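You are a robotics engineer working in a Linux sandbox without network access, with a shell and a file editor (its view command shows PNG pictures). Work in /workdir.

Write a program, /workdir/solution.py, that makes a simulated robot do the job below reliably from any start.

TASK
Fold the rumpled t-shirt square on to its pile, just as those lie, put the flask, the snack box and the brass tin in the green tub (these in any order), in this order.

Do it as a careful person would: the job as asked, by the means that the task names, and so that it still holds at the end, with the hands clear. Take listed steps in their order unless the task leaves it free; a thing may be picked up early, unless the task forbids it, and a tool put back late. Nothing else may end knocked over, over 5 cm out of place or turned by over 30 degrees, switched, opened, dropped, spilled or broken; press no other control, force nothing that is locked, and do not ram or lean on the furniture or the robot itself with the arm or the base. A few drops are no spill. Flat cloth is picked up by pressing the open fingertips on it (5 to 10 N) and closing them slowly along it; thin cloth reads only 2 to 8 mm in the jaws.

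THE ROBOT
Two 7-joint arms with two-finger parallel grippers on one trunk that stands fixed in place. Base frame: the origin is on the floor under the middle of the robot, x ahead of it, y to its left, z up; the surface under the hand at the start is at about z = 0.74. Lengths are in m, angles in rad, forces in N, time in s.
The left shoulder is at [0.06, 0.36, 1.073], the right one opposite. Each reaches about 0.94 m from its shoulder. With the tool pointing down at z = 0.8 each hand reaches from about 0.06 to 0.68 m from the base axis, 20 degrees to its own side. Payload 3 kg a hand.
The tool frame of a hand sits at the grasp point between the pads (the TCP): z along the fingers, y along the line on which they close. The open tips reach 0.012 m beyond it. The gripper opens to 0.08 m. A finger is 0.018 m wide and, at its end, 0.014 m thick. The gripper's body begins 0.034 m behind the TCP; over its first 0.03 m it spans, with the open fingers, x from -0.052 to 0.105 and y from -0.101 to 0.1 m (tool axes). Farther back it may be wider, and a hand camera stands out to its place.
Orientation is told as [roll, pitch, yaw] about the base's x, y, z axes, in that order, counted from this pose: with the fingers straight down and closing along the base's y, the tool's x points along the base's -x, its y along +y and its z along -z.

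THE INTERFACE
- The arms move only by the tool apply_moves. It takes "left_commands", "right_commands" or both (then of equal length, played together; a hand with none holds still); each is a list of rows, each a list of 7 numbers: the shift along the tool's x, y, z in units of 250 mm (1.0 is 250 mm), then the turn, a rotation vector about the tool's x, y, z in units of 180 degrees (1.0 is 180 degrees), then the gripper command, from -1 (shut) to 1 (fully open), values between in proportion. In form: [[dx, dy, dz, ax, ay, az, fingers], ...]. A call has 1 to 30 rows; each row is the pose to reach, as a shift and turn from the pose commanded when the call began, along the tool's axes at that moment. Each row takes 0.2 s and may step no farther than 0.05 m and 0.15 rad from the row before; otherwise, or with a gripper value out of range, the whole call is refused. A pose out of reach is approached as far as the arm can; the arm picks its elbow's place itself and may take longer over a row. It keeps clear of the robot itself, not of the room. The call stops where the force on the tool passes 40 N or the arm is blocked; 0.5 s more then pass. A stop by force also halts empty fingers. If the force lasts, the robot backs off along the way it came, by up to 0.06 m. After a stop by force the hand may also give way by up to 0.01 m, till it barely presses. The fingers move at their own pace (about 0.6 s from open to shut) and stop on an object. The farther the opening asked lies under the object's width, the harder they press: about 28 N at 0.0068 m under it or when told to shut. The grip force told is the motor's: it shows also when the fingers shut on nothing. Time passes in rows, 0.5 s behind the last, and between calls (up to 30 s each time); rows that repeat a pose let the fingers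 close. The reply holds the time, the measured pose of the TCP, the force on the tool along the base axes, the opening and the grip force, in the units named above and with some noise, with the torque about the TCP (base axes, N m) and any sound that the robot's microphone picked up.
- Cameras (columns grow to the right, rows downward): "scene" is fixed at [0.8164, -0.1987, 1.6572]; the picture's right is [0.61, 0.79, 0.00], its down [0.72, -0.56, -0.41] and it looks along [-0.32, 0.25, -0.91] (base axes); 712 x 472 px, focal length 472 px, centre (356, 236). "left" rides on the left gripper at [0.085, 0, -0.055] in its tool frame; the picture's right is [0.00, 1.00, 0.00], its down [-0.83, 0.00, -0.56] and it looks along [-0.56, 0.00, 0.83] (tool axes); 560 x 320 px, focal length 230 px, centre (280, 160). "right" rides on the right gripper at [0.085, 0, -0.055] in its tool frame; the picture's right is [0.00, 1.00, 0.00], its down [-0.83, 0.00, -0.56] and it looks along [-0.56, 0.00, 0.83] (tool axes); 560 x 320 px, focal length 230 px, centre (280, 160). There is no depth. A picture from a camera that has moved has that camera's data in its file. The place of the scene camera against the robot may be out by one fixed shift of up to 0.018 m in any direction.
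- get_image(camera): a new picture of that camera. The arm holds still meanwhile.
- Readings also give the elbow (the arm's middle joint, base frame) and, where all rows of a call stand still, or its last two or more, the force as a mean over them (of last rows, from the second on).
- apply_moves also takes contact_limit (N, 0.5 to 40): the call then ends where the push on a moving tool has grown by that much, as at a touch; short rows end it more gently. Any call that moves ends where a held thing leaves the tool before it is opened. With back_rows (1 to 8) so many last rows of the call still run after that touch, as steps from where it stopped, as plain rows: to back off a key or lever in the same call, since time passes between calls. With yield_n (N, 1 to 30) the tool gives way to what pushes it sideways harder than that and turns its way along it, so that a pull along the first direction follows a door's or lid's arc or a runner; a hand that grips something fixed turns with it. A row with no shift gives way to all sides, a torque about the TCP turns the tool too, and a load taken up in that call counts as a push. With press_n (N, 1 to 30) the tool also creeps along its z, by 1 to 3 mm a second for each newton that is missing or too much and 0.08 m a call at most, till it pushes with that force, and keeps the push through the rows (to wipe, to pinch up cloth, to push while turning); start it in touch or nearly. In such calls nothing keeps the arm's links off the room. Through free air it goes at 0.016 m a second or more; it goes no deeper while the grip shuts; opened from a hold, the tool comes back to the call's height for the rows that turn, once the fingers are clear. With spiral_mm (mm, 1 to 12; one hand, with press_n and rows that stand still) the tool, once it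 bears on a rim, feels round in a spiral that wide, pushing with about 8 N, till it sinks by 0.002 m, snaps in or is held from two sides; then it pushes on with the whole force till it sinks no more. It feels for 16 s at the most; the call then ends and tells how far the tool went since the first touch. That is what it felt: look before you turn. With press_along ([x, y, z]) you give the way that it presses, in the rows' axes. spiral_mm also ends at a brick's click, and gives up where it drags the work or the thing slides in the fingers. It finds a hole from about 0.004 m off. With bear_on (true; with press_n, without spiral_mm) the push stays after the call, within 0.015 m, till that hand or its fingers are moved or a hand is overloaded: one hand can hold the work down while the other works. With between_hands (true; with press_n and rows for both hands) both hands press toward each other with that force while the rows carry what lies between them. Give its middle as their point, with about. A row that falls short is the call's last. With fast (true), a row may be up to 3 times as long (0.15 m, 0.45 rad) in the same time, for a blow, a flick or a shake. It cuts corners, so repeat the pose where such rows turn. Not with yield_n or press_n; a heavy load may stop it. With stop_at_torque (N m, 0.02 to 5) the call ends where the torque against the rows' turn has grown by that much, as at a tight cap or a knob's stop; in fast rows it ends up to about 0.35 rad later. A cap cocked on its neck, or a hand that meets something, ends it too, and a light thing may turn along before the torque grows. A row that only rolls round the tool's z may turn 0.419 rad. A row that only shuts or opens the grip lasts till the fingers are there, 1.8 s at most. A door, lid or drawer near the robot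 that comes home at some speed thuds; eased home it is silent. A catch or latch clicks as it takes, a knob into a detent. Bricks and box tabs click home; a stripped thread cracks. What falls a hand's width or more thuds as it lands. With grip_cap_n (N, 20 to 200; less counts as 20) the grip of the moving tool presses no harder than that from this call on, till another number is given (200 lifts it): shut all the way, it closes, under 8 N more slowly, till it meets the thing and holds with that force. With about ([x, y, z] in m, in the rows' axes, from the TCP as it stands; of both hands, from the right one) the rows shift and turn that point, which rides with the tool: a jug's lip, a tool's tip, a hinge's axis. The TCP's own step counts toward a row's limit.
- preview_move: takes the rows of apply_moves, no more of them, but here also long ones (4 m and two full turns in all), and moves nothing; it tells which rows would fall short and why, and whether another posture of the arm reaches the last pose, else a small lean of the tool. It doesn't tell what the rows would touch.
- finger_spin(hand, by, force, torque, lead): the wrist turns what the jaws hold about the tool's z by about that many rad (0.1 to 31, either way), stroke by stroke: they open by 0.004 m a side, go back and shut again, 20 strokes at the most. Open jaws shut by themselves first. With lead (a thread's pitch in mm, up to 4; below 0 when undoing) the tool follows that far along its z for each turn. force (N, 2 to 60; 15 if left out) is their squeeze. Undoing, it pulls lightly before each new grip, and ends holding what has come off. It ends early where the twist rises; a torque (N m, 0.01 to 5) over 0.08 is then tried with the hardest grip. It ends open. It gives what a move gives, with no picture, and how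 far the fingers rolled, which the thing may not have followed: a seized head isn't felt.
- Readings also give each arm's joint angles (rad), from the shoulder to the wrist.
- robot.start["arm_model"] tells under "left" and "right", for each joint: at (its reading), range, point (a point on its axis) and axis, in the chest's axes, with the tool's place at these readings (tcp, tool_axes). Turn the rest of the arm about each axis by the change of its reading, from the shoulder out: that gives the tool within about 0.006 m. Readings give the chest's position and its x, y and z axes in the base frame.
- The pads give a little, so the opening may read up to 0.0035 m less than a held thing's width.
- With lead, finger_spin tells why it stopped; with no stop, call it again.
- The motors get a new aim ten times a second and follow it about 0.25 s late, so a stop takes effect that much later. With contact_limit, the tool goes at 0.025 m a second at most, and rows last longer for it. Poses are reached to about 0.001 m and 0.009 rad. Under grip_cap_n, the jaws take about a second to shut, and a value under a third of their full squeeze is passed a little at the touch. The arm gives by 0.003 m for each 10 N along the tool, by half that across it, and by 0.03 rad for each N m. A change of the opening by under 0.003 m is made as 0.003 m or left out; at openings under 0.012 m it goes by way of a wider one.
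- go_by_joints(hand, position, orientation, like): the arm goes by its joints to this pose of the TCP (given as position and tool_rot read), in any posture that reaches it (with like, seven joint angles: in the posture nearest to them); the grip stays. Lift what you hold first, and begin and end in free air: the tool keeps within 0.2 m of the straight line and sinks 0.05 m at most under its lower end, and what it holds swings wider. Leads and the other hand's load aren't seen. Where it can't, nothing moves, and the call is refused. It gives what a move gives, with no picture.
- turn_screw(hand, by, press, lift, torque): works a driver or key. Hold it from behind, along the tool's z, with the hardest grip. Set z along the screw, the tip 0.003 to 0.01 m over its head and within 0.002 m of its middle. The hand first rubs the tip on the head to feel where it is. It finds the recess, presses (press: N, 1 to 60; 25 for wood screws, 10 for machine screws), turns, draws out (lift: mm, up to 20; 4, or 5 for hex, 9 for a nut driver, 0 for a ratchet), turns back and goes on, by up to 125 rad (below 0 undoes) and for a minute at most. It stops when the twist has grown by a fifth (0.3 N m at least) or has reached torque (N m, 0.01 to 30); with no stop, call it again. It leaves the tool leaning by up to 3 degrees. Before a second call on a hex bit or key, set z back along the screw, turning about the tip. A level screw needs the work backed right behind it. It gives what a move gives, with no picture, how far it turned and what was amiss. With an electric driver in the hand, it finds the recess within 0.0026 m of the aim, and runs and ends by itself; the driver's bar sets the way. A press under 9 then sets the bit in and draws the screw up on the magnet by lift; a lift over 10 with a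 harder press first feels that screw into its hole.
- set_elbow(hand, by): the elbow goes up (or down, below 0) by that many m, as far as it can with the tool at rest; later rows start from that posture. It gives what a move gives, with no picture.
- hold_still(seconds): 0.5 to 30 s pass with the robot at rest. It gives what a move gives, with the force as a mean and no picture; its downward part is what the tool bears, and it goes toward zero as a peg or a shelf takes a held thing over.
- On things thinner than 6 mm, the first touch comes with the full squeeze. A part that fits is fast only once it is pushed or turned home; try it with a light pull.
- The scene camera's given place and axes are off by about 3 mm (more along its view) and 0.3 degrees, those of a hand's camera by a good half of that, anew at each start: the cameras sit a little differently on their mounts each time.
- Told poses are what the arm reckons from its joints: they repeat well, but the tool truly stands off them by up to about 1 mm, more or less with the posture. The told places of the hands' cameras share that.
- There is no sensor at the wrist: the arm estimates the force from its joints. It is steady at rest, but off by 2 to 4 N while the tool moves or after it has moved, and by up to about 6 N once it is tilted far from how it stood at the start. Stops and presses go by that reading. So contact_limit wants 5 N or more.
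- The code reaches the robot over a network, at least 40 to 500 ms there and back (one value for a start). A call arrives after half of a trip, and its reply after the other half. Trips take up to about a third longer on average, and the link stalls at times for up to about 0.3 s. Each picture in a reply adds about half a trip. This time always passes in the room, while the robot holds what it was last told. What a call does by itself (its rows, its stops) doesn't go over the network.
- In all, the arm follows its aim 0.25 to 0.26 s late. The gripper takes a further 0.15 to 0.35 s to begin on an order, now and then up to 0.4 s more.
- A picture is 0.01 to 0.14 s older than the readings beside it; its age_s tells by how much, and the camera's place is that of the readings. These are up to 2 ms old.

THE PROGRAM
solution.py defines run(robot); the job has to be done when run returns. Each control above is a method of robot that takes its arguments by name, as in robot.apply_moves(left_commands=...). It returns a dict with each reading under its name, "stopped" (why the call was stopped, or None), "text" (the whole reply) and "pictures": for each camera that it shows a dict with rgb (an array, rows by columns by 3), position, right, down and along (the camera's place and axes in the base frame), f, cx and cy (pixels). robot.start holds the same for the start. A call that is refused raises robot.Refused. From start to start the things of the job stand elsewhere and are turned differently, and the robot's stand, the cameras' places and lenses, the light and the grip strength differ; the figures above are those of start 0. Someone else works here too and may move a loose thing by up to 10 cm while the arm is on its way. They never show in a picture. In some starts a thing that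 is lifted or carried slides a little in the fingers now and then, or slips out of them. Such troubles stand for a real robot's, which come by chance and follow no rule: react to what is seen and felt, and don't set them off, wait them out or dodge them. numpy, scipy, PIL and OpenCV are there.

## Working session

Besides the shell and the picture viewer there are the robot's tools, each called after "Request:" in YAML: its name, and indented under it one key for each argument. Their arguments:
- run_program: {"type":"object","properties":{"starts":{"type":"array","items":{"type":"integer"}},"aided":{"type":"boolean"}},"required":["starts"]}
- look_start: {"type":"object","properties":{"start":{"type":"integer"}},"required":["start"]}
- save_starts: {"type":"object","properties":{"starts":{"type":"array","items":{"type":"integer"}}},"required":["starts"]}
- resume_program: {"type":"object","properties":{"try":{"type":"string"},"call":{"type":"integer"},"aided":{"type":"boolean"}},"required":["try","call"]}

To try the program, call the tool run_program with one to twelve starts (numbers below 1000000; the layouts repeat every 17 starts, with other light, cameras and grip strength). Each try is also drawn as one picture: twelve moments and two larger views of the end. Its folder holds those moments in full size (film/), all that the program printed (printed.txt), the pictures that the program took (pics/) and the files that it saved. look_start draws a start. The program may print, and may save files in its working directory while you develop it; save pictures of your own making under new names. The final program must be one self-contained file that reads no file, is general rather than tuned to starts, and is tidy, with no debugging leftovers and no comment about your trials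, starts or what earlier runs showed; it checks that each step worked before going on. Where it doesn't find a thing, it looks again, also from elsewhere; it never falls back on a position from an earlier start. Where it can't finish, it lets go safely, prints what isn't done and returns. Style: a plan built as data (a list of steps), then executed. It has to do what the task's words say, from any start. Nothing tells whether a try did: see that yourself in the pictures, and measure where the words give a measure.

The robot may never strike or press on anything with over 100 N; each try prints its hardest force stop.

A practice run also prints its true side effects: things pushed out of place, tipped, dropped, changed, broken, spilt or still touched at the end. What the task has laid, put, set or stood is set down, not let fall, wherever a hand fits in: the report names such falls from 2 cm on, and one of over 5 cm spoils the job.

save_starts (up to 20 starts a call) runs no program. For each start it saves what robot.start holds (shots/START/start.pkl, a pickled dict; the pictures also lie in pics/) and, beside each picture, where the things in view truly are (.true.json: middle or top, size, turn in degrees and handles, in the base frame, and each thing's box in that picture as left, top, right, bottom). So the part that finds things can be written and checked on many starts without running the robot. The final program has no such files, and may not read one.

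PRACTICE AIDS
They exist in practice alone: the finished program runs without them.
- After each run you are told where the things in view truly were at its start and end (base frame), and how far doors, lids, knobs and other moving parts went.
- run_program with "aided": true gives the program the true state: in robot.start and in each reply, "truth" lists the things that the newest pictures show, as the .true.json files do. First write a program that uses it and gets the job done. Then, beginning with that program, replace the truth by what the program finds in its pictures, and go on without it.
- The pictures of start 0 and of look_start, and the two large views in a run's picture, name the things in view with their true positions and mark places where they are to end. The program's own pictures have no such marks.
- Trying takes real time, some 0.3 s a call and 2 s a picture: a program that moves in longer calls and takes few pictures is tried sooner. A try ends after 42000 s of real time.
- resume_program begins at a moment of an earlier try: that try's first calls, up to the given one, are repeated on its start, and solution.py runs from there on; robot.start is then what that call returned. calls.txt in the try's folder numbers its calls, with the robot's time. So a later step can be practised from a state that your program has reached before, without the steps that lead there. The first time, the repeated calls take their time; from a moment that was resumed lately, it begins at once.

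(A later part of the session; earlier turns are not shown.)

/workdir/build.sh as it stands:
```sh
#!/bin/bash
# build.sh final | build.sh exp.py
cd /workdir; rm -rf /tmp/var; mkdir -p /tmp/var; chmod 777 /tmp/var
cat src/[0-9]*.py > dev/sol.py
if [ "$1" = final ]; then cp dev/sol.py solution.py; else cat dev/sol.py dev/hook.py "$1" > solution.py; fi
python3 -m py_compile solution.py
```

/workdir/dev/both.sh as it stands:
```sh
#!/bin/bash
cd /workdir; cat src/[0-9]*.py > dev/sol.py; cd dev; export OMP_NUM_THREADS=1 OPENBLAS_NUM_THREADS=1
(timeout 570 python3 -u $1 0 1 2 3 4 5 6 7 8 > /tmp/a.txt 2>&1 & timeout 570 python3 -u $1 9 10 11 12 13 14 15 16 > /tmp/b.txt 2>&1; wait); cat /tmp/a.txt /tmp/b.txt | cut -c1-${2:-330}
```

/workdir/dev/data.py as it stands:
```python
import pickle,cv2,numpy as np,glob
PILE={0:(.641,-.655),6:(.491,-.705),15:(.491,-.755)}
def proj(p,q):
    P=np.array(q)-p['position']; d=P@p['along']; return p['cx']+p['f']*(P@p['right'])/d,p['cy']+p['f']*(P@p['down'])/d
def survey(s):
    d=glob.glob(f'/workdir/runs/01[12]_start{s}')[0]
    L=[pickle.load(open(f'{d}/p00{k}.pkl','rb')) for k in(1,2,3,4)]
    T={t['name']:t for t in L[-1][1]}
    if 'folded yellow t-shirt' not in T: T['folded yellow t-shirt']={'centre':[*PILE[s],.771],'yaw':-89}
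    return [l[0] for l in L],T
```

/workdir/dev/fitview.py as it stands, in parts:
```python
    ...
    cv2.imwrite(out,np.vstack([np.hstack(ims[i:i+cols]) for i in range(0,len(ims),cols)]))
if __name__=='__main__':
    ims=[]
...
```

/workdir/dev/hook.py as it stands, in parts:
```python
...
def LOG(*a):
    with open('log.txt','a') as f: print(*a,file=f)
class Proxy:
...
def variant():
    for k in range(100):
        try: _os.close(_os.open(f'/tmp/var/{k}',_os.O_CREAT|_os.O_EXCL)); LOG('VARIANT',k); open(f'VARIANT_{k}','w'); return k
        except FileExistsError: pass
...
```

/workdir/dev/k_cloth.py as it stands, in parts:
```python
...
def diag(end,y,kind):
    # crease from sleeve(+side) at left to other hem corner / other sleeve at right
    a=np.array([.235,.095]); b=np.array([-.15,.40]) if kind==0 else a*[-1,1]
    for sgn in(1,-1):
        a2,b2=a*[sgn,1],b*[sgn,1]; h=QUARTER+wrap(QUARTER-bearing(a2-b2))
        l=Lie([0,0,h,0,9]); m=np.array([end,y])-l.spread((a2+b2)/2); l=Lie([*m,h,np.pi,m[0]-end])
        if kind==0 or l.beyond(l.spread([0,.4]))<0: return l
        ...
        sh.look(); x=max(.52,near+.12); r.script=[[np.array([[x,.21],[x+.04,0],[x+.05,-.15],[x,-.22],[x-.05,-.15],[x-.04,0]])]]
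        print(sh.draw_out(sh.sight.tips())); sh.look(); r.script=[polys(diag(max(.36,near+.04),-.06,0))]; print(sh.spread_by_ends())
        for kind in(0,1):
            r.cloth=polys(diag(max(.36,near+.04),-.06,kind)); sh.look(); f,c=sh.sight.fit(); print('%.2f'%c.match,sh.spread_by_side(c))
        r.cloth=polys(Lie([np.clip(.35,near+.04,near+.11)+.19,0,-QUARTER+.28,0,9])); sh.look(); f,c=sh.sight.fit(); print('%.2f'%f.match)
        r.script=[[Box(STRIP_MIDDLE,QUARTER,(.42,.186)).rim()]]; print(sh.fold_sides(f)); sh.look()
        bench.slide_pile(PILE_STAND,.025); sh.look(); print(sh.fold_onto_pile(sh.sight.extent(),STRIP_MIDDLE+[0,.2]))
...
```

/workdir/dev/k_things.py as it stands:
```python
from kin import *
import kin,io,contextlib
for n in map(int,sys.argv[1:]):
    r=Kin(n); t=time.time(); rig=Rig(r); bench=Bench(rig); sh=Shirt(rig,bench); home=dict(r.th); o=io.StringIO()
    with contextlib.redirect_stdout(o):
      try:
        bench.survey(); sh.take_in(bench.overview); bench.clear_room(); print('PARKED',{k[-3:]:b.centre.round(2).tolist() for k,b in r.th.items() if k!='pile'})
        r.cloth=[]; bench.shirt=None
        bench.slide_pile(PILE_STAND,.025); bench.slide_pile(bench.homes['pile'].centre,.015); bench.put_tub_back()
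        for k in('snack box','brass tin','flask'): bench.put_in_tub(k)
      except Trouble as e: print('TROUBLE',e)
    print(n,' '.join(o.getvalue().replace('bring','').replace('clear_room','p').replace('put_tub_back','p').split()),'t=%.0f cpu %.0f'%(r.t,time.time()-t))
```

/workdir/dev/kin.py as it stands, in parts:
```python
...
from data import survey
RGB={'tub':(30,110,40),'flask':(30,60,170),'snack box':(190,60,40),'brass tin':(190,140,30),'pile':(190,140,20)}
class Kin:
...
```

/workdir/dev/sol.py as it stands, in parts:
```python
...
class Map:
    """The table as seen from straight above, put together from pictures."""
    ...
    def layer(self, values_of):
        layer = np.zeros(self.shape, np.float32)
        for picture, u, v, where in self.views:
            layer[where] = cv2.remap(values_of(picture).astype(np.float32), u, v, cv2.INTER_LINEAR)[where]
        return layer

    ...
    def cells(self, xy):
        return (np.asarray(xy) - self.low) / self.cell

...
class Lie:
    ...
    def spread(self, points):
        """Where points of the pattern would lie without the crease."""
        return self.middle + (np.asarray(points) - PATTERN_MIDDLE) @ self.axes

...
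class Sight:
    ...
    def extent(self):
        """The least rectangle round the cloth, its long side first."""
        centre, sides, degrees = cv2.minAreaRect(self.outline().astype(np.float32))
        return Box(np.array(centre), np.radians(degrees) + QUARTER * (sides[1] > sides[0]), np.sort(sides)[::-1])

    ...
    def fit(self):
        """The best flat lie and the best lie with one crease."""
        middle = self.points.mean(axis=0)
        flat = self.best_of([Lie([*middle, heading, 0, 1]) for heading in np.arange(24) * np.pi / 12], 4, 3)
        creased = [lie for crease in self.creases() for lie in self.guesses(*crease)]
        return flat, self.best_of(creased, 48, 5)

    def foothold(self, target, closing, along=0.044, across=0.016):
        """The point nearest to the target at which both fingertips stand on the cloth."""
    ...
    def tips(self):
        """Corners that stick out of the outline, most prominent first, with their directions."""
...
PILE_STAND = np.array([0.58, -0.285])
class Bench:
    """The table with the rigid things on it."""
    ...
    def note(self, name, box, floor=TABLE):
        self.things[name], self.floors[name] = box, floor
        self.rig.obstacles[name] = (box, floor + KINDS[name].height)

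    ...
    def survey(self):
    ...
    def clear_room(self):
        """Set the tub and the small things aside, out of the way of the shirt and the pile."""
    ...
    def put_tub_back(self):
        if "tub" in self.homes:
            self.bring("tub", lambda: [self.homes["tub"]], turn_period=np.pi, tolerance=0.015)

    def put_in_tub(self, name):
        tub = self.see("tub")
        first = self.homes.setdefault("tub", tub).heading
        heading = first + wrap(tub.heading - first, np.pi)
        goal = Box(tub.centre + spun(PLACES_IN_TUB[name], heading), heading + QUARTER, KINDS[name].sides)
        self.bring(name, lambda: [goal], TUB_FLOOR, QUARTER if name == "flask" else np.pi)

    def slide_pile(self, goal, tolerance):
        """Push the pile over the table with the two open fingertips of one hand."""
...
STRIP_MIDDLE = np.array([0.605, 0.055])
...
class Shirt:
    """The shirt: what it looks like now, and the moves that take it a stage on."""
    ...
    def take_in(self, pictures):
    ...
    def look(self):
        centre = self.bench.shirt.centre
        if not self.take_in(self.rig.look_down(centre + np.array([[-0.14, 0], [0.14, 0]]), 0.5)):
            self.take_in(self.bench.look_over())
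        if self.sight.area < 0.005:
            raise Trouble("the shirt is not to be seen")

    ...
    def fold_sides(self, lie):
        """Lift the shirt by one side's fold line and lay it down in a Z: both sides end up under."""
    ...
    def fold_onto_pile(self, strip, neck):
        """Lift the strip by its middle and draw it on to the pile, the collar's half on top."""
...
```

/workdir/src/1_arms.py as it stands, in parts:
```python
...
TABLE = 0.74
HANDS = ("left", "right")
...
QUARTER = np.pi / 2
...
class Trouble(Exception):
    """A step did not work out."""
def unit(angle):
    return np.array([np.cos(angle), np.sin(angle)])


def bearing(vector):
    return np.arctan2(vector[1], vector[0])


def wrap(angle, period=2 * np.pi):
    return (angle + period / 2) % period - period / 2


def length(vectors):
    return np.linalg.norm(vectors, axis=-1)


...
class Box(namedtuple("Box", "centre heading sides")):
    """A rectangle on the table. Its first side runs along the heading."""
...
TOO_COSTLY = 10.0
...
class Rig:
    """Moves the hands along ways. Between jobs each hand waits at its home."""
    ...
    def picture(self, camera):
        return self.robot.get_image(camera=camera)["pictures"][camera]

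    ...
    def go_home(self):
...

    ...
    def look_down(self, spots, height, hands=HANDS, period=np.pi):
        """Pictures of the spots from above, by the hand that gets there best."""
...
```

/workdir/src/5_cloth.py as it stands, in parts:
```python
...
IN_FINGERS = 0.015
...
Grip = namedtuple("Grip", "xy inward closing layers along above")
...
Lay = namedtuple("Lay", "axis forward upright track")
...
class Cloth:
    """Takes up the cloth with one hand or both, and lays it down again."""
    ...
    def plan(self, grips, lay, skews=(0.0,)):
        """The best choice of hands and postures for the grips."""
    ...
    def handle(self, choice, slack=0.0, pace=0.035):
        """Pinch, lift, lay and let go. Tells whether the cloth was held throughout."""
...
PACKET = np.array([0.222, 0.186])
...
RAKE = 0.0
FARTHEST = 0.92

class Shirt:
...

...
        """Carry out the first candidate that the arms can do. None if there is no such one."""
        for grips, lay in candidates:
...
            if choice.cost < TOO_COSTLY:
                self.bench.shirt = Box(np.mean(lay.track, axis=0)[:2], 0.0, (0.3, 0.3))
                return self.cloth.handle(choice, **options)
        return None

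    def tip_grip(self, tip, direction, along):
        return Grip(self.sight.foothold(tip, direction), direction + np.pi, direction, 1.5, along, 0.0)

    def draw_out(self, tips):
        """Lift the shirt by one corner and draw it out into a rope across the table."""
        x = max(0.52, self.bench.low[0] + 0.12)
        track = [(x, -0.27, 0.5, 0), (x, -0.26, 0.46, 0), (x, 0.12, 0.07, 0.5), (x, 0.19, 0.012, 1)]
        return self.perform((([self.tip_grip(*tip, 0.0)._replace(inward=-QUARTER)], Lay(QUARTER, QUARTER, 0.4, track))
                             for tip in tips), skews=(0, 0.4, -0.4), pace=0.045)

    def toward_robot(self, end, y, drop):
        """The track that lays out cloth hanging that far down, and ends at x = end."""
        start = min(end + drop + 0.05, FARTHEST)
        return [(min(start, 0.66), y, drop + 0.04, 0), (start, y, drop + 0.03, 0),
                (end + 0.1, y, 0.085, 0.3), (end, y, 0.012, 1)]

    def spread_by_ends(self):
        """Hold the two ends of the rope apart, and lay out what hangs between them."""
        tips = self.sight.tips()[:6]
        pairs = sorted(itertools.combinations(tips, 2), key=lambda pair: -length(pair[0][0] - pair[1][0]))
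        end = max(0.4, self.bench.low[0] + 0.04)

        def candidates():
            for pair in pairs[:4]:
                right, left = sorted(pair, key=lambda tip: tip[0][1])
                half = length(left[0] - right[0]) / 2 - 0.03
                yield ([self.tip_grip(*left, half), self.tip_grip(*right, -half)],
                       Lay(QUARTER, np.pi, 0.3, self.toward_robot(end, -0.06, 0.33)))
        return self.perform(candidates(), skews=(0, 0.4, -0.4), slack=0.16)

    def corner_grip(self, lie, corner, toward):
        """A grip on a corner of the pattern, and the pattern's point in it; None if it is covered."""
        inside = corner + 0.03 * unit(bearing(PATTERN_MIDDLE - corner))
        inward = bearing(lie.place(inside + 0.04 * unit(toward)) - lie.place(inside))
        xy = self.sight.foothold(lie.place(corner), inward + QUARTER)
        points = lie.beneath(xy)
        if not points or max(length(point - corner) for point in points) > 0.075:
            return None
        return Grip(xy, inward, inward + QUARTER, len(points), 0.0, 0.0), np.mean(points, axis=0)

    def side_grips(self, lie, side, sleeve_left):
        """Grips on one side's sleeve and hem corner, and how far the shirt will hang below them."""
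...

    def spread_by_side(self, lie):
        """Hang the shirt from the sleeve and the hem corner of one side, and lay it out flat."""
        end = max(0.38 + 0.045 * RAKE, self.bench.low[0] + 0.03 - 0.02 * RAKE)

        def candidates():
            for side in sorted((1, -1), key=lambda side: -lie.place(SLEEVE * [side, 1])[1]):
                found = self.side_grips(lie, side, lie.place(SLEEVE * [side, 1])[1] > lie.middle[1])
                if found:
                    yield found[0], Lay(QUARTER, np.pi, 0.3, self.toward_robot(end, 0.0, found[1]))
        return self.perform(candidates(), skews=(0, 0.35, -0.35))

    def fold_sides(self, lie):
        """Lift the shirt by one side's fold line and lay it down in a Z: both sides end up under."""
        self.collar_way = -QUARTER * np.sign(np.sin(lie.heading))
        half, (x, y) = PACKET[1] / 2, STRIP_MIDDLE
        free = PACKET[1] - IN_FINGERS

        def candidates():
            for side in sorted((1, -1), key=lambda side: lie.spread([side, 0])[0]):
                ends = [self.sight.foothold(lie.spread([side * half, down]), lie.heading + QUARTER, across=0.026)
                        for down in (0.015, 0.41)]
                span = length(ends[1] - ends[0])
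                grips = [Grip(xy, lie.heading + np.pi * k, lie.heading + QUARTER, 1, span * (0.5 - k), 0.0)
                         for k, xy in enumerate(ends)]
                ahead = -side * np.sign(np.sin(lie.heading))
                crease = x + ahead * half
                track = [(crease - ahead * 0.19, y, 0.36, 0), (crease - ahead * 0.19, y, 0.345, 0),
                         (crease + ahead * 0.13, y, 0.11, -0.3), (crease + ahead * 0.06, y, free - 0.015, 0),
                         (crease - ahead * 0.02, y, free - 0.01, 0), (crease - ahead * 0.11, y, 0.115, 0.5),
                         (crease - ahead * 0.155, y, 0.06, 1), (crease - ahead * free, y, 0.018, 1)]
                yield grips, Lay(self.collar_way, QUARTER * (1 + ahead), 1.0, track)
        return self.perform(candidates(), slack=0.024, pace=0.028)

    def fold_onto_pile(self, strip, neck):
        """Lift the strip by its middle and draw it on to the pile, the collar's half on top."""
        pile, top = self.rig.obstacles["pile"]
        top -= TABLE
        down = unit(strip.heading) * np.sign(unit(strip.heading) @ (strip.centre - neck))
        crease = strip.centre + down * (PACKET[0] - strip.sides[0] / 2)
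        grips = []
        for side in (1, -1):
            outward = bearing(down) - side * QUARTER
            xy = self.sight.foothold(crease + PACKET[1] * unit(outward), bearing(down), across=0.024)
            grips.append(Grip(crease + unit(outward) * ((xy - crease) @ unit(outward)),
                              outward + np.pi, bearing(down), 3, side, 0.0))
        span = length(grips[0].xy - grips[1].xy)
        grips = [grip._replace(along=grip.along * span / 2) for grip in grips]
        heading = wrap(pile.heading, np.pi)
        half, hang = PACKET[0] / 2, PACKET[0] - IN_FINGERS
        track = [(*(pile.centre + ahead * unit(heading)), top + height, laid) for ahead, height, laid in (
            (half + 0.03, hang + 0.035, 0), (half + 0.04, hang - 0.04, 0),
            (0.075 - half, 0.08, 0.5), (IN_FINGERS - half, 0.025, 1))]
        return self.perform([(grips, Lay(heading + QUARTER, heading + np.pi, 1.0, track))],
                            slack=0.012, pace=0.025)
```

```bash
cd /workdir && python3 - <<'E'
p='src/5_cloth.py'; s=open(p).read()
i=s.index("    def perform("); j=s.index("    def corner_grip")
s=s[:i]+'''    def perform(self, candidates, skews=(0.0,), **options):
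        """Carry out the best of the candidates, each given with a cost. False if none can be done."""
        least, best = np.inf, None
        for cost, grips, lay in sorted(candidates, key=lambda candidate: candidate[0]):
            if cost < least:
                choice = self.cloth.plan(grips, lay, skews)
                if choice.cost < TOO_COSTLY and cost + choice.cost < least:
                    least, best = cost + choice.cost, (choice, lay)
        if best is None:
            return False
        self.bench.shirt = Box(np.mean(best[1].track, axis=0)[:2], 0.0, (0.3, 0.3))
        self.cloth.handle(best[0], **options)
        return True

    def tip_grip(self, tip, direction, along):
        return Grip(self.sight.foothold(tip, direction), direction + np.pi, direction, 1.5, along, 0.0)

    def draw_out(self, tips):
        """Lift the shirt by one corner and draw it out into a rope across the table."""
        x = max(0.52, self.bench.low[0] + 0.12)
        track = [(x, 0.23, 0.5, 0), (x, 0.22, 0.46, 0), (x, -0.18, 0.07, 0.5), (x, -0.25, 0.012, 1)]
        return self.perform([(6 * rank, [self.tip_grip(*tip, 0.0)._replace(inward=QUARTER)],
                              Lay(-QUARTER, -QUARTER, 0.5, track)) for rank, tip in enumerate(tips)],
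                            SKEWS, pace=0.045)

    @staticmethod
    def across_table(forward, end, y, drop):
        """The lay, along x, of cloth that hangs by `drop`; the hands end at x = end."""
        back = -np.cos(forward)
        start = np.clip(end + back * (drop + 0.06), *HAND_RANGE)
        return Lay(QUARTER, forward, 0.3, [(np.clip(start, 0.5, 0.66), y, drop + 0.04, 0), (start, y, drop + 0.03, 0),
                                           (end + back * 0.1, y, 0.085, 0.3), (end, y, 0.012, 1)])

    def spread_by_ends(self):
        """Hold the two ends of the rope apart, and lay out what hangs between them."""
        lay = self.across_table(np.pi, max(0.4, self.bench.low[0] + 0.04), -0.04, 0.33)
        candidates = []
        for pair in itertools.combinations(self.sight.tips()[:5], 2):
            right, left = sorted(pair, key=lambda tip: tip[0][1])
            span = length(left[0] - right[0])
            grips = [self.tip_grip(*left, span / 2 - 0.03), self.tip_grip(*right, 0.03 - span / 2)]
            candidates += [(-100 * span, grips, lay)] * int(span > 0.25)
        return self.perform(candidates, SKEWS, slack=0.16)

'''+s[j:]
i=s.index("    def spread_by_side"); j=s.index("    def fold_sides")
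s=s[:i]+'''    def spread_by_side(self, lie, turn_over=None):
        """Hang the shirt from the sleeve and the hem corner of one side, and lay it out flat."""
        near = self.bench.low[0]
        ends = {np.pi: max(0.38 + 0.045 * RAKE, near + 0.03 - 0.02 * RAKE), 0.0: np.clip(near + 0.5, 0.76, 0.8)}
        candidates = []
        for side, sleeve_left, forward in itertools.product((1, -1), (True, False), ends):
            turns_over = ((side > 0) == sleeve_left) == (forward == 0)
            found = self.side_grips(lie, side, sleeve_left)
            if found and turn_over in (None, turns_over):
                (sleeve, hem), drop = found
                swing = abs(wrap(bearing((sleeve.xy - hem.xy) * sleeve.along) - QUARTER))
                lay = self.across_table(forward, ends[forward], -0.02, drop)
                candidates += [(swing + 6 * (forward == 0), [sleeve, hem], lay)] * int(swing < 2.1)
        return self.perform(candidates, SKEWS)

'''+s[j:]
s=s.replace("FARTHEST = 0.92","HAND_RANGE = (0.26, 0.92)\nSKEWS = (0.0, 0.4, -0.4, 0.8, -0.8)")
i=s.index("        def candidates():\n            for side in sorted((1, -1), key=lambda side: lie.spread"); j=s.index("    def fold_onto_pile")
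s=s[:i]+'''        candidates = []
        for side in (1, -1):
            ends = [self.sight.foothold(lie.spread([side * half, down]), lie.heading + QUARTER, across=0.026)
                    for down in (0.015, 0.41)]
            span = length(ends[1] - ends[0])
            grips = [Grip(xy, lie.heading + np.pi * k, lie.heading + QUARTER, 1, span * (0.5 - k), 0.0)
                     for k, xy in enumerate(ends)]
            ahead = -side * np.sign(np.sin(lie.heading))
            track = [(x + ahead * (half + past), y, height, laid) for past, height, laid in (
                (-0.19, 0.36, 0), (-0.19, 0.345, 0), (0.13, 0.11, -0.3), (0.06, free - 0.015, 0),
                (-0.02, free - 0.01, 0), (-0.11, 0.115, 0.5), (-0.155, 0.06, 1), (-free, 0.018, 1))]
            candidates.append((1 - ahead, grips, Lay(self.collar_way, QUARTER * (1 + ahead), 1.0, track)))
        return self.perform(candidates, slack=0.024, pace=0.028)

'''+s[j:]
s=s.replace("        free = PACKET[1] - IN_FINGERS\n\n","        free = PACKET[1] - IN_FINGERS\n")
s=s.replace("self.perform([(grips, Lay(heading","self.perform([(0.0, grips, Lay(heading")
open(p,'w').write(s)
p='dev/k_cloth.py'; s=open(p).read()
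s=s.replace("h=QUARTER+wrap(QUARTER-bearing(a2-b2))","h=QUARTER+wrap(-QUARTER-bearing(a2-b2))").replace("max(.36,near+.04),-.06","max(.4,near+.04),-.04").replace("np.clip(.35,near+.04,near+.11)+.19","max(.38,near+.03)+.19")
s=s.replace("        r.script=[[Box(STRIP","        print(sh.spread_by_side(f,True))\n        r.script=[[Box(STRIP")
open(p,'w').write(s)
E
cat >> dev/kin.py <<'E'
_h=Cloth.handle
def hh(s,c,**k):
    if len(c.legs)>1 and not k: print('[%s]'%','.join('%.2f/%.2f'%tuple(c.legs[h][1][-1][:2]) for h in HANDS))
    return _h(s,c,**k)
Cloth.handle=hh
E
dev/both.sh k_cloth.py | sed 's/draw_out.*ends....//; s/ 0\.9[0-9]//g; s/ 1\.00//g' | sed -n '1,6p;10p;12p'
```

```text
0 hh 0.2 hh 4.3 [0.51/0.17,0.78/0.07] hh 3.6 [0.50/0.17,0.78/0.09] hh 5.1 False hh 2.7 P 4.8 hh 7.3 t=276 cpu 50
1 hh 0.2 hh 3.5 [0.45/0.17,0.72/0.07] hh 0.8 [0.45/0.17,0.73/0.09] hh 1.8 [0.80/0.16,0.80/-0.16] hh 2.0 hh 2.5 P 0.0 hh 6.7 t=322 cpu 69
2 hh 0.4 hh 2.9 [0.42/0.17,0.69/0.07] hh 1.4 [0.41/0.17,0.70/0.09] hh 2.0 [0.75/0.16,0.75/-0.16] hh 1.7 hh 2.4 P 0.2 hh 6.9 t=326 cpu 30
3 hh 0.2 hh 2.8 [0.42/0.17,0.69/0.07] hh 1.5 [0.41/0.17,0.70/0.09] hh 1.9 [0.75/0.16,0.75/-0.16] hh 1.7 hh 2.6 P 0.2 hh 6.7 t=325 cpu 28
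4 hh 0.2 hh 5.2 [0.50/0.17,0.77/0.07] hh 3.6 [0.50/0.17,0.78/0.09] hh 4.1 False hh 2.4 P 1.2 hh 6.9 t=288 cpu 69
5 hh 0.1 hh 3.0 MISS left [0.382 0.2098] [0.004] MISS left [0.393 0.2049] [0.005] [0.42/0.17,0.69/0.07] hh 1.4 [0.41/0.17,0.70/0.09] hh 2.0 [0.75/0.16,0.75/-0.16] hh 1.8 hh 2.4 P 0.2 hh 6.9 t=329 cpu 33
9 hh 0.6 hh 2.9 [0.42/0.17,0.69/0.07] hh 1.4 [0.41/0.17,0.70/0.09] hh 2.0 [0.75/0.16,0.75/-0.16] hh 1.7 hh 2.3 P 0.2 hh 6.9 t=318 cpu 31
11 hh 2.0 hh 2.9 [0.41/0.17,0.69/0.07] hh 1.7 [0.41/0.17,0.70/0.09] hh 2.0 [0.76/0.16,0.76/-0.16] hh 1.7 hh 2.3 P 1.2 hh 6.9 t=320 cpu 41
```

```bash
cd /workdir && cat >> dev/hook.py <<'E'
_play=Rig.play
def _shot_play(self,choice,leg,**k):
    import sys
    r=_play(self,choice,leg,**k)
    if sys._getframe(1).f_code.co_name=='handle' and leg in(2,3): self.picture('scene')
    return r
Rig.play=_shot_play
def face_down(robot):
    t=robot.truth['yellow t-shirt']; c=np.array(t['own_corners'])[:,:2]; d=(c[0]+c[1]-c[2]-c[3]); v=c[3]-c.mean(0); return d[0]*v[1]-d[1]*v[0]>0
def tlog(robot,tag):
    t=robot.truth.get('yellow t-shirt'); LOG('##',tag,t and {k:t[k] for k in('own_corners','neck','top_z','lies_open') if k in t})
E
cat > dev/e_full.py <<'E'
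def run(robot):
    global RAKE
    RAKE=[0,1,.5][variant()%3]; LOG('RAKE',RAKE)
    robot=Proxy(robot); rig=Rig(robot); bench=Bench(rig); sh=Shirt(rig,bench)
    try:
        bench.survey(); sh.take_in(bench.overview); bench.clear_room(); rope=False
        for _ in range(6):
            sh.look(); flat,cr=sh.sight.fit(); tlog(robot,'look %.3f %.3f area %.3f'%(flat.match,cr.match,sh.sight.area))
            if flat.match>.83 and flat.match>cr.match-.07:
                rig.look_down([flat.spread([0,.03])],.25)
                if not face_down(robot): break
                LOG('## OP flip'); rope=not sh.spread_by_side(flat,True) and sh.draw_out(sh.sight.tips())
            elif cr.match>.84 and (LOG('## OP side') or sh.spread_by_side(cr)): rope=False
            elif rope and (LOG('## OP ends') or sh.spread_by_ends()): rope=False
            else: LOG('## OP draw'); rope=sh.draw_out(sh.sight.tips())
        else: raise Trouble('not spread')
        LOG('## OP sides'); sh.fold_sides(flat); sh.look(); tlog(robot,str(sh.sight.extent()))
        neck=STRIP_MIDDLE+.2*unit(sh.collar_way); rig.look_down([neck],.25)
        bench.slide_pile(PILE_STAND,.02); sh.look()
        LOG('## OP pile',sh.fold_onto_pile(sh.sight.extent(),neck)); rig.look_down([bench.things['pile'].centre],.33); tlog(robot,'on pile')
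        bench.shirt=None; bench.note('pile',bench.things['pile'],TABLE+.012); bench.slide_pile(bench.homes['pile'].centre,.015)
    except Trouble as e: LOG('## TROUBLE',e)
    try:
        bench.put_tub_back()
        for k in('snack box','brass tin','flask'): bench.put_in_tub(k)
    except Trouble as e: LOG('## TROUBLE',e)
    rig.go_home()
E
./build.sh dev/e_full.py
```

```text
(no output)
```

Request:
run_program:
  starts: [5,1,9,3,22,12]
  aided: true

```text
start 5: the program ran to its end; ended at 794 s after 333 calls; force stops 0; side effects: none; picture: runs/013_start5/film.png
truly, at the start (base frame, m): yellow t-shirt middle [0.497, -0.245, 0.766], its own corners (two of the hem, then the upper outer ends) [[0.515, -0.251, 0.741], [0.479, -0.194, 0.741], [0.456, -0.159, 0.745], [0.565, -0.317, 0.741]], the middle of its top edge [0.493, -0.13, 0.741], 24% lying open; flask middle [0.333, 0.144, 0.807], turned 19.0 degrees; school basket top [0.487, 0.232, 0.745], turned 4.0 degrees; snack box middle [0.389, -0.044, 0.758], turned -123.0 degrees; brass tin middle [0.733, -0.047, 0.762], turned -88.0 degrees; green tub middle [0.487, 0.232, 0.765], turned 4.0 degrees; folded yellow t-shirt middle [0.491, -0.555, 0.771], turned -89.0 degrees
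truly, at the end (base frame, m): yellow t-shirt middle [0.541, 0.217, 0.756], its own corners (two of the hem, then the upper outer ends) [[0.616, 0.293, 0.752], [0.503, 0.278, 0.742], [0.53, 0.196, 0.741], [0.658, 0.152, 0.743]], the middle of its top edge [0.538, 0.132, 0.742], 23% lying open; flask middle [0.722, 0.429, 0.807], turned 34.0 degrees; school basket top [0.48, 0.233, 0.767], turned 4.0 degrees; snack box middle [0.494, 0.257, 0.788], turned -88.0 degrees; brass tin middle [0.312, -0.013, 0.762], turned -82.0 degrees; green tub middle [0.476, 0.234, 0.787], turned 4.0 degrees; folded yellow t-shirt middle [0.491, -0.555, 0.771], turned -89.0 degrees; folded yellow t-shirt middle [0.49, -0.563, 0.75], turned -91.0 degrees

start 1: the program ran to its end; ended at 651 s after 307 calls; force stops 0; side effects: none; picture: runs/013_start1/film.png
truly, at the start (base frame, m): yellow t-shirt middle [0.707, -0.273, 0.766], its own corners (two of the hem, then the upper outer ends) [[0.725, -0.279, 0.741], [0.688, -0.223, 0.741], [0.665, -0.188, 0.745], [0.776, -0.343, 0.741]], the middle of its top edge [0.701, -0.158, 0.741], 24% lying open; flask middle [0.471, 0.152, 0.807], turned -46.0 degrees; school basket top [0.67, 0.167, 0.745], turned 174.0 degrees; snack box middle [0.59, -0.054, 0.758], turned 79.0 degrees; brass tin middle [0.853, 0.014, 0.762], turned -51.0 degrees; green tub middle [0.67, 0.167, 0.765], turned 174.0 degrees; folded yellow t-shirt middle [0.641, -0.605, 0.771], turned -89.0 degrees
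truly, at the end (base frame, m): yellow t-shirt middle [0.707, -0.273, 0.766], its own corners (two of the hem, then the upper outer ends) [[0.725, -0.279, 0.741], [0.688, -0.223, 0.741], [0.665, -0.188, 0.745], [0.776, -0.343, 0.741]], the middle of its top edge [0.701, -0.158, 0.741], 24% lying open; flask middle [0.653, 0.226, 0.812], turned -47.0 degrees; school basket top [0.68, 0.166, 0.745], turned 173.0 degrees; snack box middle [0.657, 0.138, 0.763], turned 83.0 degrees; brass tin middle [0.732, 0.192, 0.767], turned -70.0 degrees; green tub middle [0.68, 0.166, 0.765], turned 173.0 degrees; folded yellow t-shirt middle [0.641, -0.605, 0.771], turned -89.0 degrees; folded yellow t-shirt middle [0.64, -0.614, 0.75], turned -91.0 degrees
the tub did not get to its place
the tub did not get to its place

start 9: the program ran to its end; ended at 731 s after 315 calls; force stops 0; side effects: none; picture: runs/013_start9/film.png
truly, at the start (base frame, m): yellow t-shirt middle [0.547, -0.424, 0.766], its own corners (two of the hem, then the upper outer ends) [[0.564, -0.432, 0.741], [0.535, -0.371, 0.741], [0.516, -0.334, 0.745], [0.607, -0.503, 0.741]], the middle of its top edge [0.556, -0.309, 0.741], 24% lying open; flask middle [0.546, -0.174, 0.807], turned -6.0 degrees; school basket top [0.416, 0.075, 0.745], turned 171.0 degrees; snack box middle [0.347, -0.253, 0.758], turned 57.0 degrees; brass tin middle [0.644, -0.095, 0.762], turned 102.0 degrees; green tub middle [0.416, 0.075, 0.765], turned 171.0 degrees; folded yellow t-shirt middle [0.491, -0.755, 0.771], turned -89.0 degrees; folded yellow t-shirt middle [0.49, -0.763, 0.75], turned -91.0 degrees
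truly, at the end (base frame, m): yellow t-shirt middle [0.533, -0.01, 0.753], its own corners (two of the hem, then the upper outer ends) [[0.517, -0.249, 0.76], [0.522, -0.058, 0.745], [0.551, 0.066, 0.741], [0.524, 0.053, 0.761]], the middle of its top edge [0.504, 0.157, 0.745], 37% lying open; flask middle [0.387, 0.128, 0.816], turned -44.0 degrees; school basket top [0.418, 0.073, 0.751], turned 170.0 degrees; snack box middle [0.391, 0.042, 0.767], turned -99.0 degrees; brass tin middle [0.459, 0.094, 0.775], turned 93.0 degrees; green tub middle [0.416, 0.074, 0.771], turned 170.0 degrees

start 3: the program ran to its end; ended at 750 s after 323 calls; force stops 0; side effects: none; picture: runs/013_start3/film.png
truly, at the start (base frame, m): yellow t-shirt middle [0.62, -0.268, 0.766], its own corners (two of the hem, then the upper outer ends) [[0.638, -0.271, 0.741], [0.592, -0.222, 0.741], [0.563, -0.192, 0.745], [0.7, -0.325, 0.741]], the middle of its top edge [0.594, -0.156, 0.741], 24% lying open; flask middle [0.406, 0.26, 0.807], turned 123.0 degrees; school basket top [0.557, 0.04, 0.745], turned -177.0 degrees; snack box middle [0.401, 0.111, 0.758], turned 69.0 degrees; brass tin middle [0.749, -0.051, 0.762], turned -110.0 degrees; folded yellow t-shirt middle [0.541, -0.605, 0.771], turned -89.0 degrees; folded yellow t-shirt middle [0.54, -0.613, 0.75], turned -91.0 degrees; green tub middle [0.557, 0.04, 0.765], turned -177.0 degrees
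truly, at the end (base frame, m): yellow t-shirt middle [0.475, -0.105, 0.748], its own corners (two of the hem, then the upper outer ends) [[0.432, -0.311, 0.742], [0.524, -0.168, 0.748], [0.327, -0.001, 0.749], [0.652, -0.186, 0.741]], the middle of its top edge [0.557, 0.052, 0.742], 60% lying open; flask middle [0.598, -0.002, 0.815], turned 93.0 degrees; school basket top [0.564, 0.046, 0.748], turned 3.0 degrees; snack box middle [0.589, 0.08, 0.765], turned 92.0 degrees; brass tin middle [0.522, 0.014, 0.772], turned -142.0 degrees; folded yellow t-shirt middle [0.541, -0.605, 0.771], turned -89.0 degrees; folded yellow t-shirt middle [0.54, -0.613, 0.75], turned -91.0 degrees; green tub middle [0.565, 0.046, 0.768], turned 3.0 degrees

start 22: the program ran to its end; ended at 805 s after 312 calls; force stops 0; side effects: none; picture: runs/013_start22/film.png
truly, at the start (base frame, m): yellow t-shirt middle [0.497, -0.245, 0.766], its own corners (two of the hem, then the upper outer ends) [[0.515, -0.251, 0.741], [0.479, -0.194, 0.741], [0.456, -0.159, 0.745], [0.565, -0.317, 0.741]], the middle of its top edge [0.493, -0.13, 0.741], 24% lying open; flask middle [0.333, 0.144, 0.807], turned 19.0 degrees; school basket top [0.487, 0.232, 0.745], turned 4.0 degrees; snack box middle [0.389, -0.044, 0.758], turned -123.0 degrees; brass tin middle [0.733, -0.047, 0.762], turned -88.0 degrees; green tub middle [0.487, 0.232, 0.765], turned 4.0 degrees; folded yellow t-shirt middle [0.491, -0.555, 0.771], turned -89.0 degrees; folded yellow t-shirt middle [0.49, -0.563, 0.75], turned -91.0 degrees
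truly, at the end (base frame, m): yellow t-shirt middle [0.506, -0.044, 0.748], its own corners (two of the hem, then the upper outer ends) [[0.492, -0.241, 0.761], [0.481, -0.15, 0.742], [0.397, 0.162, 0.741], [0.707, -0.144, 0.752]], the middle of its top edge [0.588, 0.077, 0.745], 71% lying open; flask middle [0.524, 0.184, 0.814], turned 33.0 degrees; school basket top [0.485, 0.232, 0.747], turned 3.0 degrees; snack box middle [0.51, 0.266, 0.765], turned -87.0 degrees; brass tin middle [0.443, 0.201, 0.77], turned -85.0 degrees; green tub middle [0.485, 0.232, 0.767], turned 3.0 degrees; folded yellow t-shirt middle [0.491, -0.555, 0.771], turned -89.0 degrees; folded yellow t-shirt middle [0.49, -0.563, 0.75], turned -91.0 degrees

start 12: the program ran to its end; ended at 803 s after 313 calls; force stops 0; side effects: none; picture: runs/013_start12/film.png
truly, at the start (base frame, m): yellow t-shirt middle [0.482, -0.397, 0.766], its own corners (two of the hem, then the upper outer ends) [[0.498, -0.408, 0.741], [0.478, -0.344, 0.741], [0.465, -0.304, 0.745], [0.53, -0.484, 0.741]], the middle of its top edge [0.509, -0.285, 0.741], 24% lying open; flask middle [0.326, -0.249, 0.807], turned 26.0 degrees; school basket top [0.435, 0.178, 0.745], turned 36.0 degrees; snack box middle [0.544, -0.064, 0.758], turned 108.0 degrees; brass tin middle [0.364, -0.154, 0.762], turned 177.0 degrees; green tub middle [0.435, 0.178, 0.765], turned 36.0 degrees; folded yellow t-shirt middle [0.491, -0.705, 0.771], turned -89.0 degrees
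truly, at the end (base frame, m): yellow t-shirt middle [0.524, -0.081, 0.755], its own corners (two of the hem, then the upper outer ends) [[0.545, -0.058, 0.742], [0.516, 0.143, 0.741], [0.533, -0.025, 0.744], [0.554, -0.207, 0.741]], the middle of its top edge [0.481, -0.169, 0.742], 40% lying open; flask middle [0.493, 0.16, 0.816], turned 66.0 degrees; school basket top [0.439, 0.178, 0.747], turned 35.0 degrees; snack box middle [0.44, 0.221, 0.764], turned 125.0 degrees; brass tin middle [0.417, 0.131, 0.77], turned -117.0 degrees; green tub middle [0.439, 0.179, 0.767], turned 35.0 degrees
```

```bash
cd /workdir; for s in 5 22 9 3 12 1; do echo == $s $(grep RAKE runs/013_start$s/log.txt); grep -E "^##|!!|REFUSED" runs/013_start$s/log.txt | sed "s/{'own.*//" | cut -c1-170 | tr '\n' ';' | cut -c1-1100; echo; done
```

```text
== 5 RAKE 0.5
40 t=73.7/172 carry<bring 1 |l 0.720 0.430 0.851 F1 -2 -0.9 w48.4 !! ["stopped in row 1 (left hand): the force on the tool changed by as much as was asked; the commanded ;60 t=119.2/286 carry<bring 1 |r 0.720 -0.709 0.766 F0 0 0.2 w53.0 !! ["stopped in row 1 (right hand): the force on the tool changed by as much as was asked; the commanded;## look 0.345 0.558 area 0.034 ;## OP draw;## look 0.498 0.775 area 0.061 ;## OP ends;139 t=319.3/1566 tighten<handle 20 |l 0.660 0.165 1.122 F-0 -2 0.0 w3.1 |r 0.660 -0.244 1.122 F0 3 0.3 w4.2 !! ["stopped in row 8 (left hand): the force on the tool chang;## look 0.587 0.880 area 0.080 ;## OP side;## OP draw;156 t=365.2/2113 _shot_play<handle 17 |r 0.519 0.221 1.257 F0 -1 0.3 w2.4 !! ['right hand out of reach, approached as far as the arm can: row 17 (row 17: the arm would me;158 t=367.1/2149 _shot_play<handle 17 |r 0.518 0.221 1.252 F1 1 -0.2 w2.4 !! ['right hand out of reach, approached as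 far as the arm can: row 1 (row 1: the arm would meet;160 t=368.3/2173 let_go<handle 9 |r 0.518 0.221 1.252 F1 1 -0.1 w2.4 !! ['right hand out of reach, approa

== 22 RAKE 1
79 t=186.1/430 carry<bring 1 |r 0.745 -0.555 0.768 F4 -0 1.3 w54.0 !! ["stopped in row 1 (right hand): the force on the tool changed by as much as was asked; the commande;96 t=230.7/521 carry<bring 1 |l 0.491 0.500 0.769 F3 0 -0.6 w3.9 !! ["stopped in row 1 (left hand): the force on the tool changed by as much as was asked; the commanded p;## look 0.351 0.545 area 0.033 ;## OP draw;## look 0.467 0.727 area 0.058 ;## OP ends;138 t=341.6/1613 tighten<handle 20 |l 0.660 0.188 1.122 F1 1 0.0 w2.4 |r 0.660 -0.267 1.122 F4 2 0.8 w0.0 !! ["stopped in row 12 (left hand): the force on the tool change;## look 0.329 0.489 area 0.026 ;## OP draw;## look 0.381 0.547 area 0.038 ;## OP ends;176 t=451.9/2747 tighten<handle 20 |l 0.659 0.126 1.123 F-0 -3 -1.5 w3.9 |r 0.660 -0.206 1.122 F3 4 -0.1 w3.6 !! ["stopped in row 13 (left hand): the force on the tool ch;## look 0.488 0.724 area 0.059 ;## OP draw;## look 0.474 0.703 area 0.053 ;## OP ends;215 t=565.0/4036 tighten<handle 20 |l 0.658 0.155 1.124 F2 1 -2.2 w2.4 |r 0.660 -0.236 1.122 F2 2 -0.9 w3.9 !! ["stopped in row 12 (left hand): the force on t

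== 9 RAKE 0
38 t=66.0/149 carry<bring 1 |r 0.316 -1.045 0.848 F1 -1 -1.2 w48.9 !! ["stopped in row 1 (right hand): the force on the tool changed by as much as was asked; the commande;78 t=169.0/395 carry<bring 1 |r 0.316 -0.580 0.767 F1 -0 -0.3 w52.8 !! ["stopped in row 1 (right hand): the force on the tool changed by as much as was asked; the command;## look 0.359 0.544 area 0.033 ;## OP draw;## look 0.465 0.744 area 0.057 ;## OP ends;137 t=309.8/1593 tighten<handle 20 |l 0.660 0.184 1.123 F0 -4 -1.7 w4.2 |r 0.660 -0.264 1.122 F1 2 0.0 w3.4 !! ["stopped in row 11 (right hand): the force on the tool cha;## look 0.596 0.913 area 0.082 ;## OP side;## OP draw;## look 0.397 0.632 area 0.047 ;## OP ends;179 t=414.1/2785 tighten<handle 20 |l 0.660 0.185 1.122 F1 -1 0.9 w2.3 |r 0.660 -0.265 1.122 F0 2 -0.5 w3.4 !! ["stopped in row 13 (right hand): the force on the tool cha;## look 0.621 0.864 area 0.084 ;## OP side;## look 0.745 0.834 area 0.106 ;## OP draw;## TROUBLE not spread;234 t=557.8/4048 carry<bring 1 |r 0.336 0.087 0.771 F0 -1 3.0 w3.9 !! ["stopped in row 1 (right hand): the force on the tool 

== 3 RAKE 0
36 t=68.0/146 _shot_play<carry 8 |l 0.410 0.381 0.873 F-2 -1 -0.1 w39.2 !! ['stopped in row 8 (left hand): the held thing left the tool; the commanded pose is now the mea;37 t=69.1/149 carry<bring 1 |l 0.410 0.381 0.873 F-2 -0 0.6 w39.2 !! ["stopped in row 1 (left hand): the force on the tool changed by as much as was asked; the commanded ;56 t=103.8/233 carry<bring 1 |l 0.410 0.380 0.848 F-1 -0 -3.0 w48.5 !! ["stopped in row 1 (left hand): the force on the tool changed by as much as was asked; the commande;75 t=142.8/324 carry<bring 1 |l 0.605 0.380 0.765 F-2 -0 2.7 w52.9 !! ["stopped in row 1 (left hand): the force on the tool changed by as much as was asked; the commanded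;94 t=190.6/430 carry<bring 1 |l 0.770 0.380 0.768 F-2 -2 1.9 w52.9 !! ["stopped in row 1 (left hand): the force on the tool changed by as much as was asked; the commanded;## look 0.351 0.552 area 0.033 ;## OP draw;## look 0.484 0.734 area 0.057 ;## OP ends;153 t=337.5/1556 tighten<handle 20 |l 0.659 0.195 1.122 F-1 -4 -1.1 w4.4 |r 0.659 -0.274 1.122 F-0 4 -0.4 w4.1 !! ["stopped in row 13 (left hand): the force on

== 12 RAKE 0.5
58 t=126.9/294 carry<bring 1 |r 0.315 -0.995 0.766 F0 1 -0.3 w53.0 !! ["stopped in row 1 (right hand): the force on the tool changed by as much as was asked; the commande;## look 0.375 0.555 area 0.033 ;## OP draw;## look 0.494 0.763 area 0.060 ;## OP ends;137 t=345.3/1640 tighten<handle 20 |l 0.660 0.172 1.122 F-1 -1 -3.9 w3.6 |r 0.660 -0.252 1.122 F0 2 -1.3 w3.8 !! ["stopped in row 7 (right hand): the force on the tool ch;## look 0.608 0.876 area 0.082 ;## OP side;155 t=394.5/2202 _shot_play<handle 18 |l 0.642 0.042 1.209 F-0 0 -4.0 w0.0 |r 0.564 -0.194 1.195 F1 1 -0.4 w3.6 !! ['stopped in row 15 (left hand): the held thing left th;## look 0.342 0.469 area 0.024 ;## OP draw;## look 0.539 0.816 area 0.068 ;## OP ends;195 t=484.8/3231 tighten<handle 20 |l 0.660 0.172 1.123 F-0 -1 -3.0 w4.0 |r 0.659 -0.252 1.122 F2 1 -1.7 w3.9 !! ["stopped in row 11 (left hand): the force on the tool ch;## look 0.534 0.783 area 0.065 ;## OP draw;## TROUBLE not spread;230 t=590.7/4092 carry<bring 1 |r 0.369 0.132 0.770 F1 0 1.2 w4.0 !! ["stopped in row 1 (right hand): the force on the tool changed by a

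== 1 RAKE 1
37 t=68.2/149 carry<bring 1 |l 0.480 0.385 0.848 F-2 1 -2.6 w49.4 !! ["stopped in row 1 (left hand): the force on the tool changed by as much as was asked; the commanded ;90 t=185.7/425 _shot_play<carry 3 |r 0.660 0.073 0.775 F0 0 0.3 w40.0 !! ["stopped in row 3 (right hand): the force on the tool changed by as much as was asked; the comma;99 t=208.0/469 _shot_play<carry 3 |r 0.662 0.073 0.775 F-1 1 0.3 w40.0 !! ["stopped in row 3 (right hand): the force on the tool changed by as much as was asked; the comm;108 t=228.1/505 _shot_play<carry 3 |r 0.661 0.074 0.776 F-1 1 0.5 w40.0 !! ["stopped in row 3 (right hand): the force on the tool changed by as much as was asked; the com;117 t=248.3/542 _shot_play<carry 3 |r 0.664 0.073 0.775 F-0 2 0.5 w40.0 !! ["stopped in row 3 (right hand): the force on the tool changed by as much as was asked; the com;126 t=268.3/582 _shot_play<carry 3 |r 0.665 0.074 0.775 F0 1 -0.4 w40.0 !! ["stopped in row 3 (right hand): the force on the tool changed by as much as was asked; the com;135 t=288.3/629 _shot_play<carry 3 |r 0.667 0.074 0.775 F-0 -0 0.9 w40.0 !
```

```bash
cd /workdir/dev && cat > looks.py <<'E'
import sys,re,pickle,numpy as np,cv2
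from sol import *
def looks(d):
    out=[];cur=[]
    for l in open(d+'/log.txt'):
        m=re.match(r'\d+ PIC (p\d+) (\w+) (.*)',l)
        if m and m[3].startswith('look_down<look') and 'survey' not in m[3] and 'see' not in m[3]: cur.append(m[1])
        elif cur and (l.startswith('##') or 'pinch' in l or 'see' in l): out.append(cur); cur=[]
    return [[pickle.load(open(f'{d}/{p}.pkl','rb')) for p in c] for c in out],out
def tile(L,tag,lo=(.24,-.38),hi=(.94,.32),cell=.0028):
    m=Map([l[0] for l in L],lo,hi,cell); im=np.stack([m.layer(lambda p:p['rgb'][...,k]) for k in(2,1,0)],-1)
    im=np.clip(im*(130/max(1,im[m.seen].mean()))*.8,0,255).astype(np.uint8)[::-1,::-1].copy()
    t=[t for t in L[-1][1] if t['name']=='yellow t-shirt']
    if t:
        for n,q in zip(['1','2','B','A','n'],t[0]['own_corners']+[t[0]['neck']]):
            c=np.array(m.shape)-m.cells(q[:2]); cv2.putText(im,n,(int(c[1])-3,int(c[0])+3),0,.35,(0,0,255))
    cv2.putText(im,tag,(2,10),0,.35,(255,255,255)); return im
if __name__=='__main__':
    rows=[]
    for d in sys.argv[2:]:
        d,_,sel=d.partition(':'); LL,N=looks('/workdir/runs/'+d); idx=[int(c) for c in sel] or range(len(LL))
        rows+=[tile(LL[i],f'{d[4:]} #{i} {N[i][0]}') for i in idx if i<len(LL)]
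    cols=int(sys.argv[1])
    while len(rows)%cols: rows.append(rows[0]*0)
    cv2.imwrite('/workdir/view/a.png',np.vstack([np.hstack(rows[i:i+cols]) for i in range(0,len(rows),cols)]))
E
python3 looks.py 5 013_start5:12345 013_start22:12345 013_start9:12345 013_start3:12345 013_start12:12345
```

```text
(no output)
```

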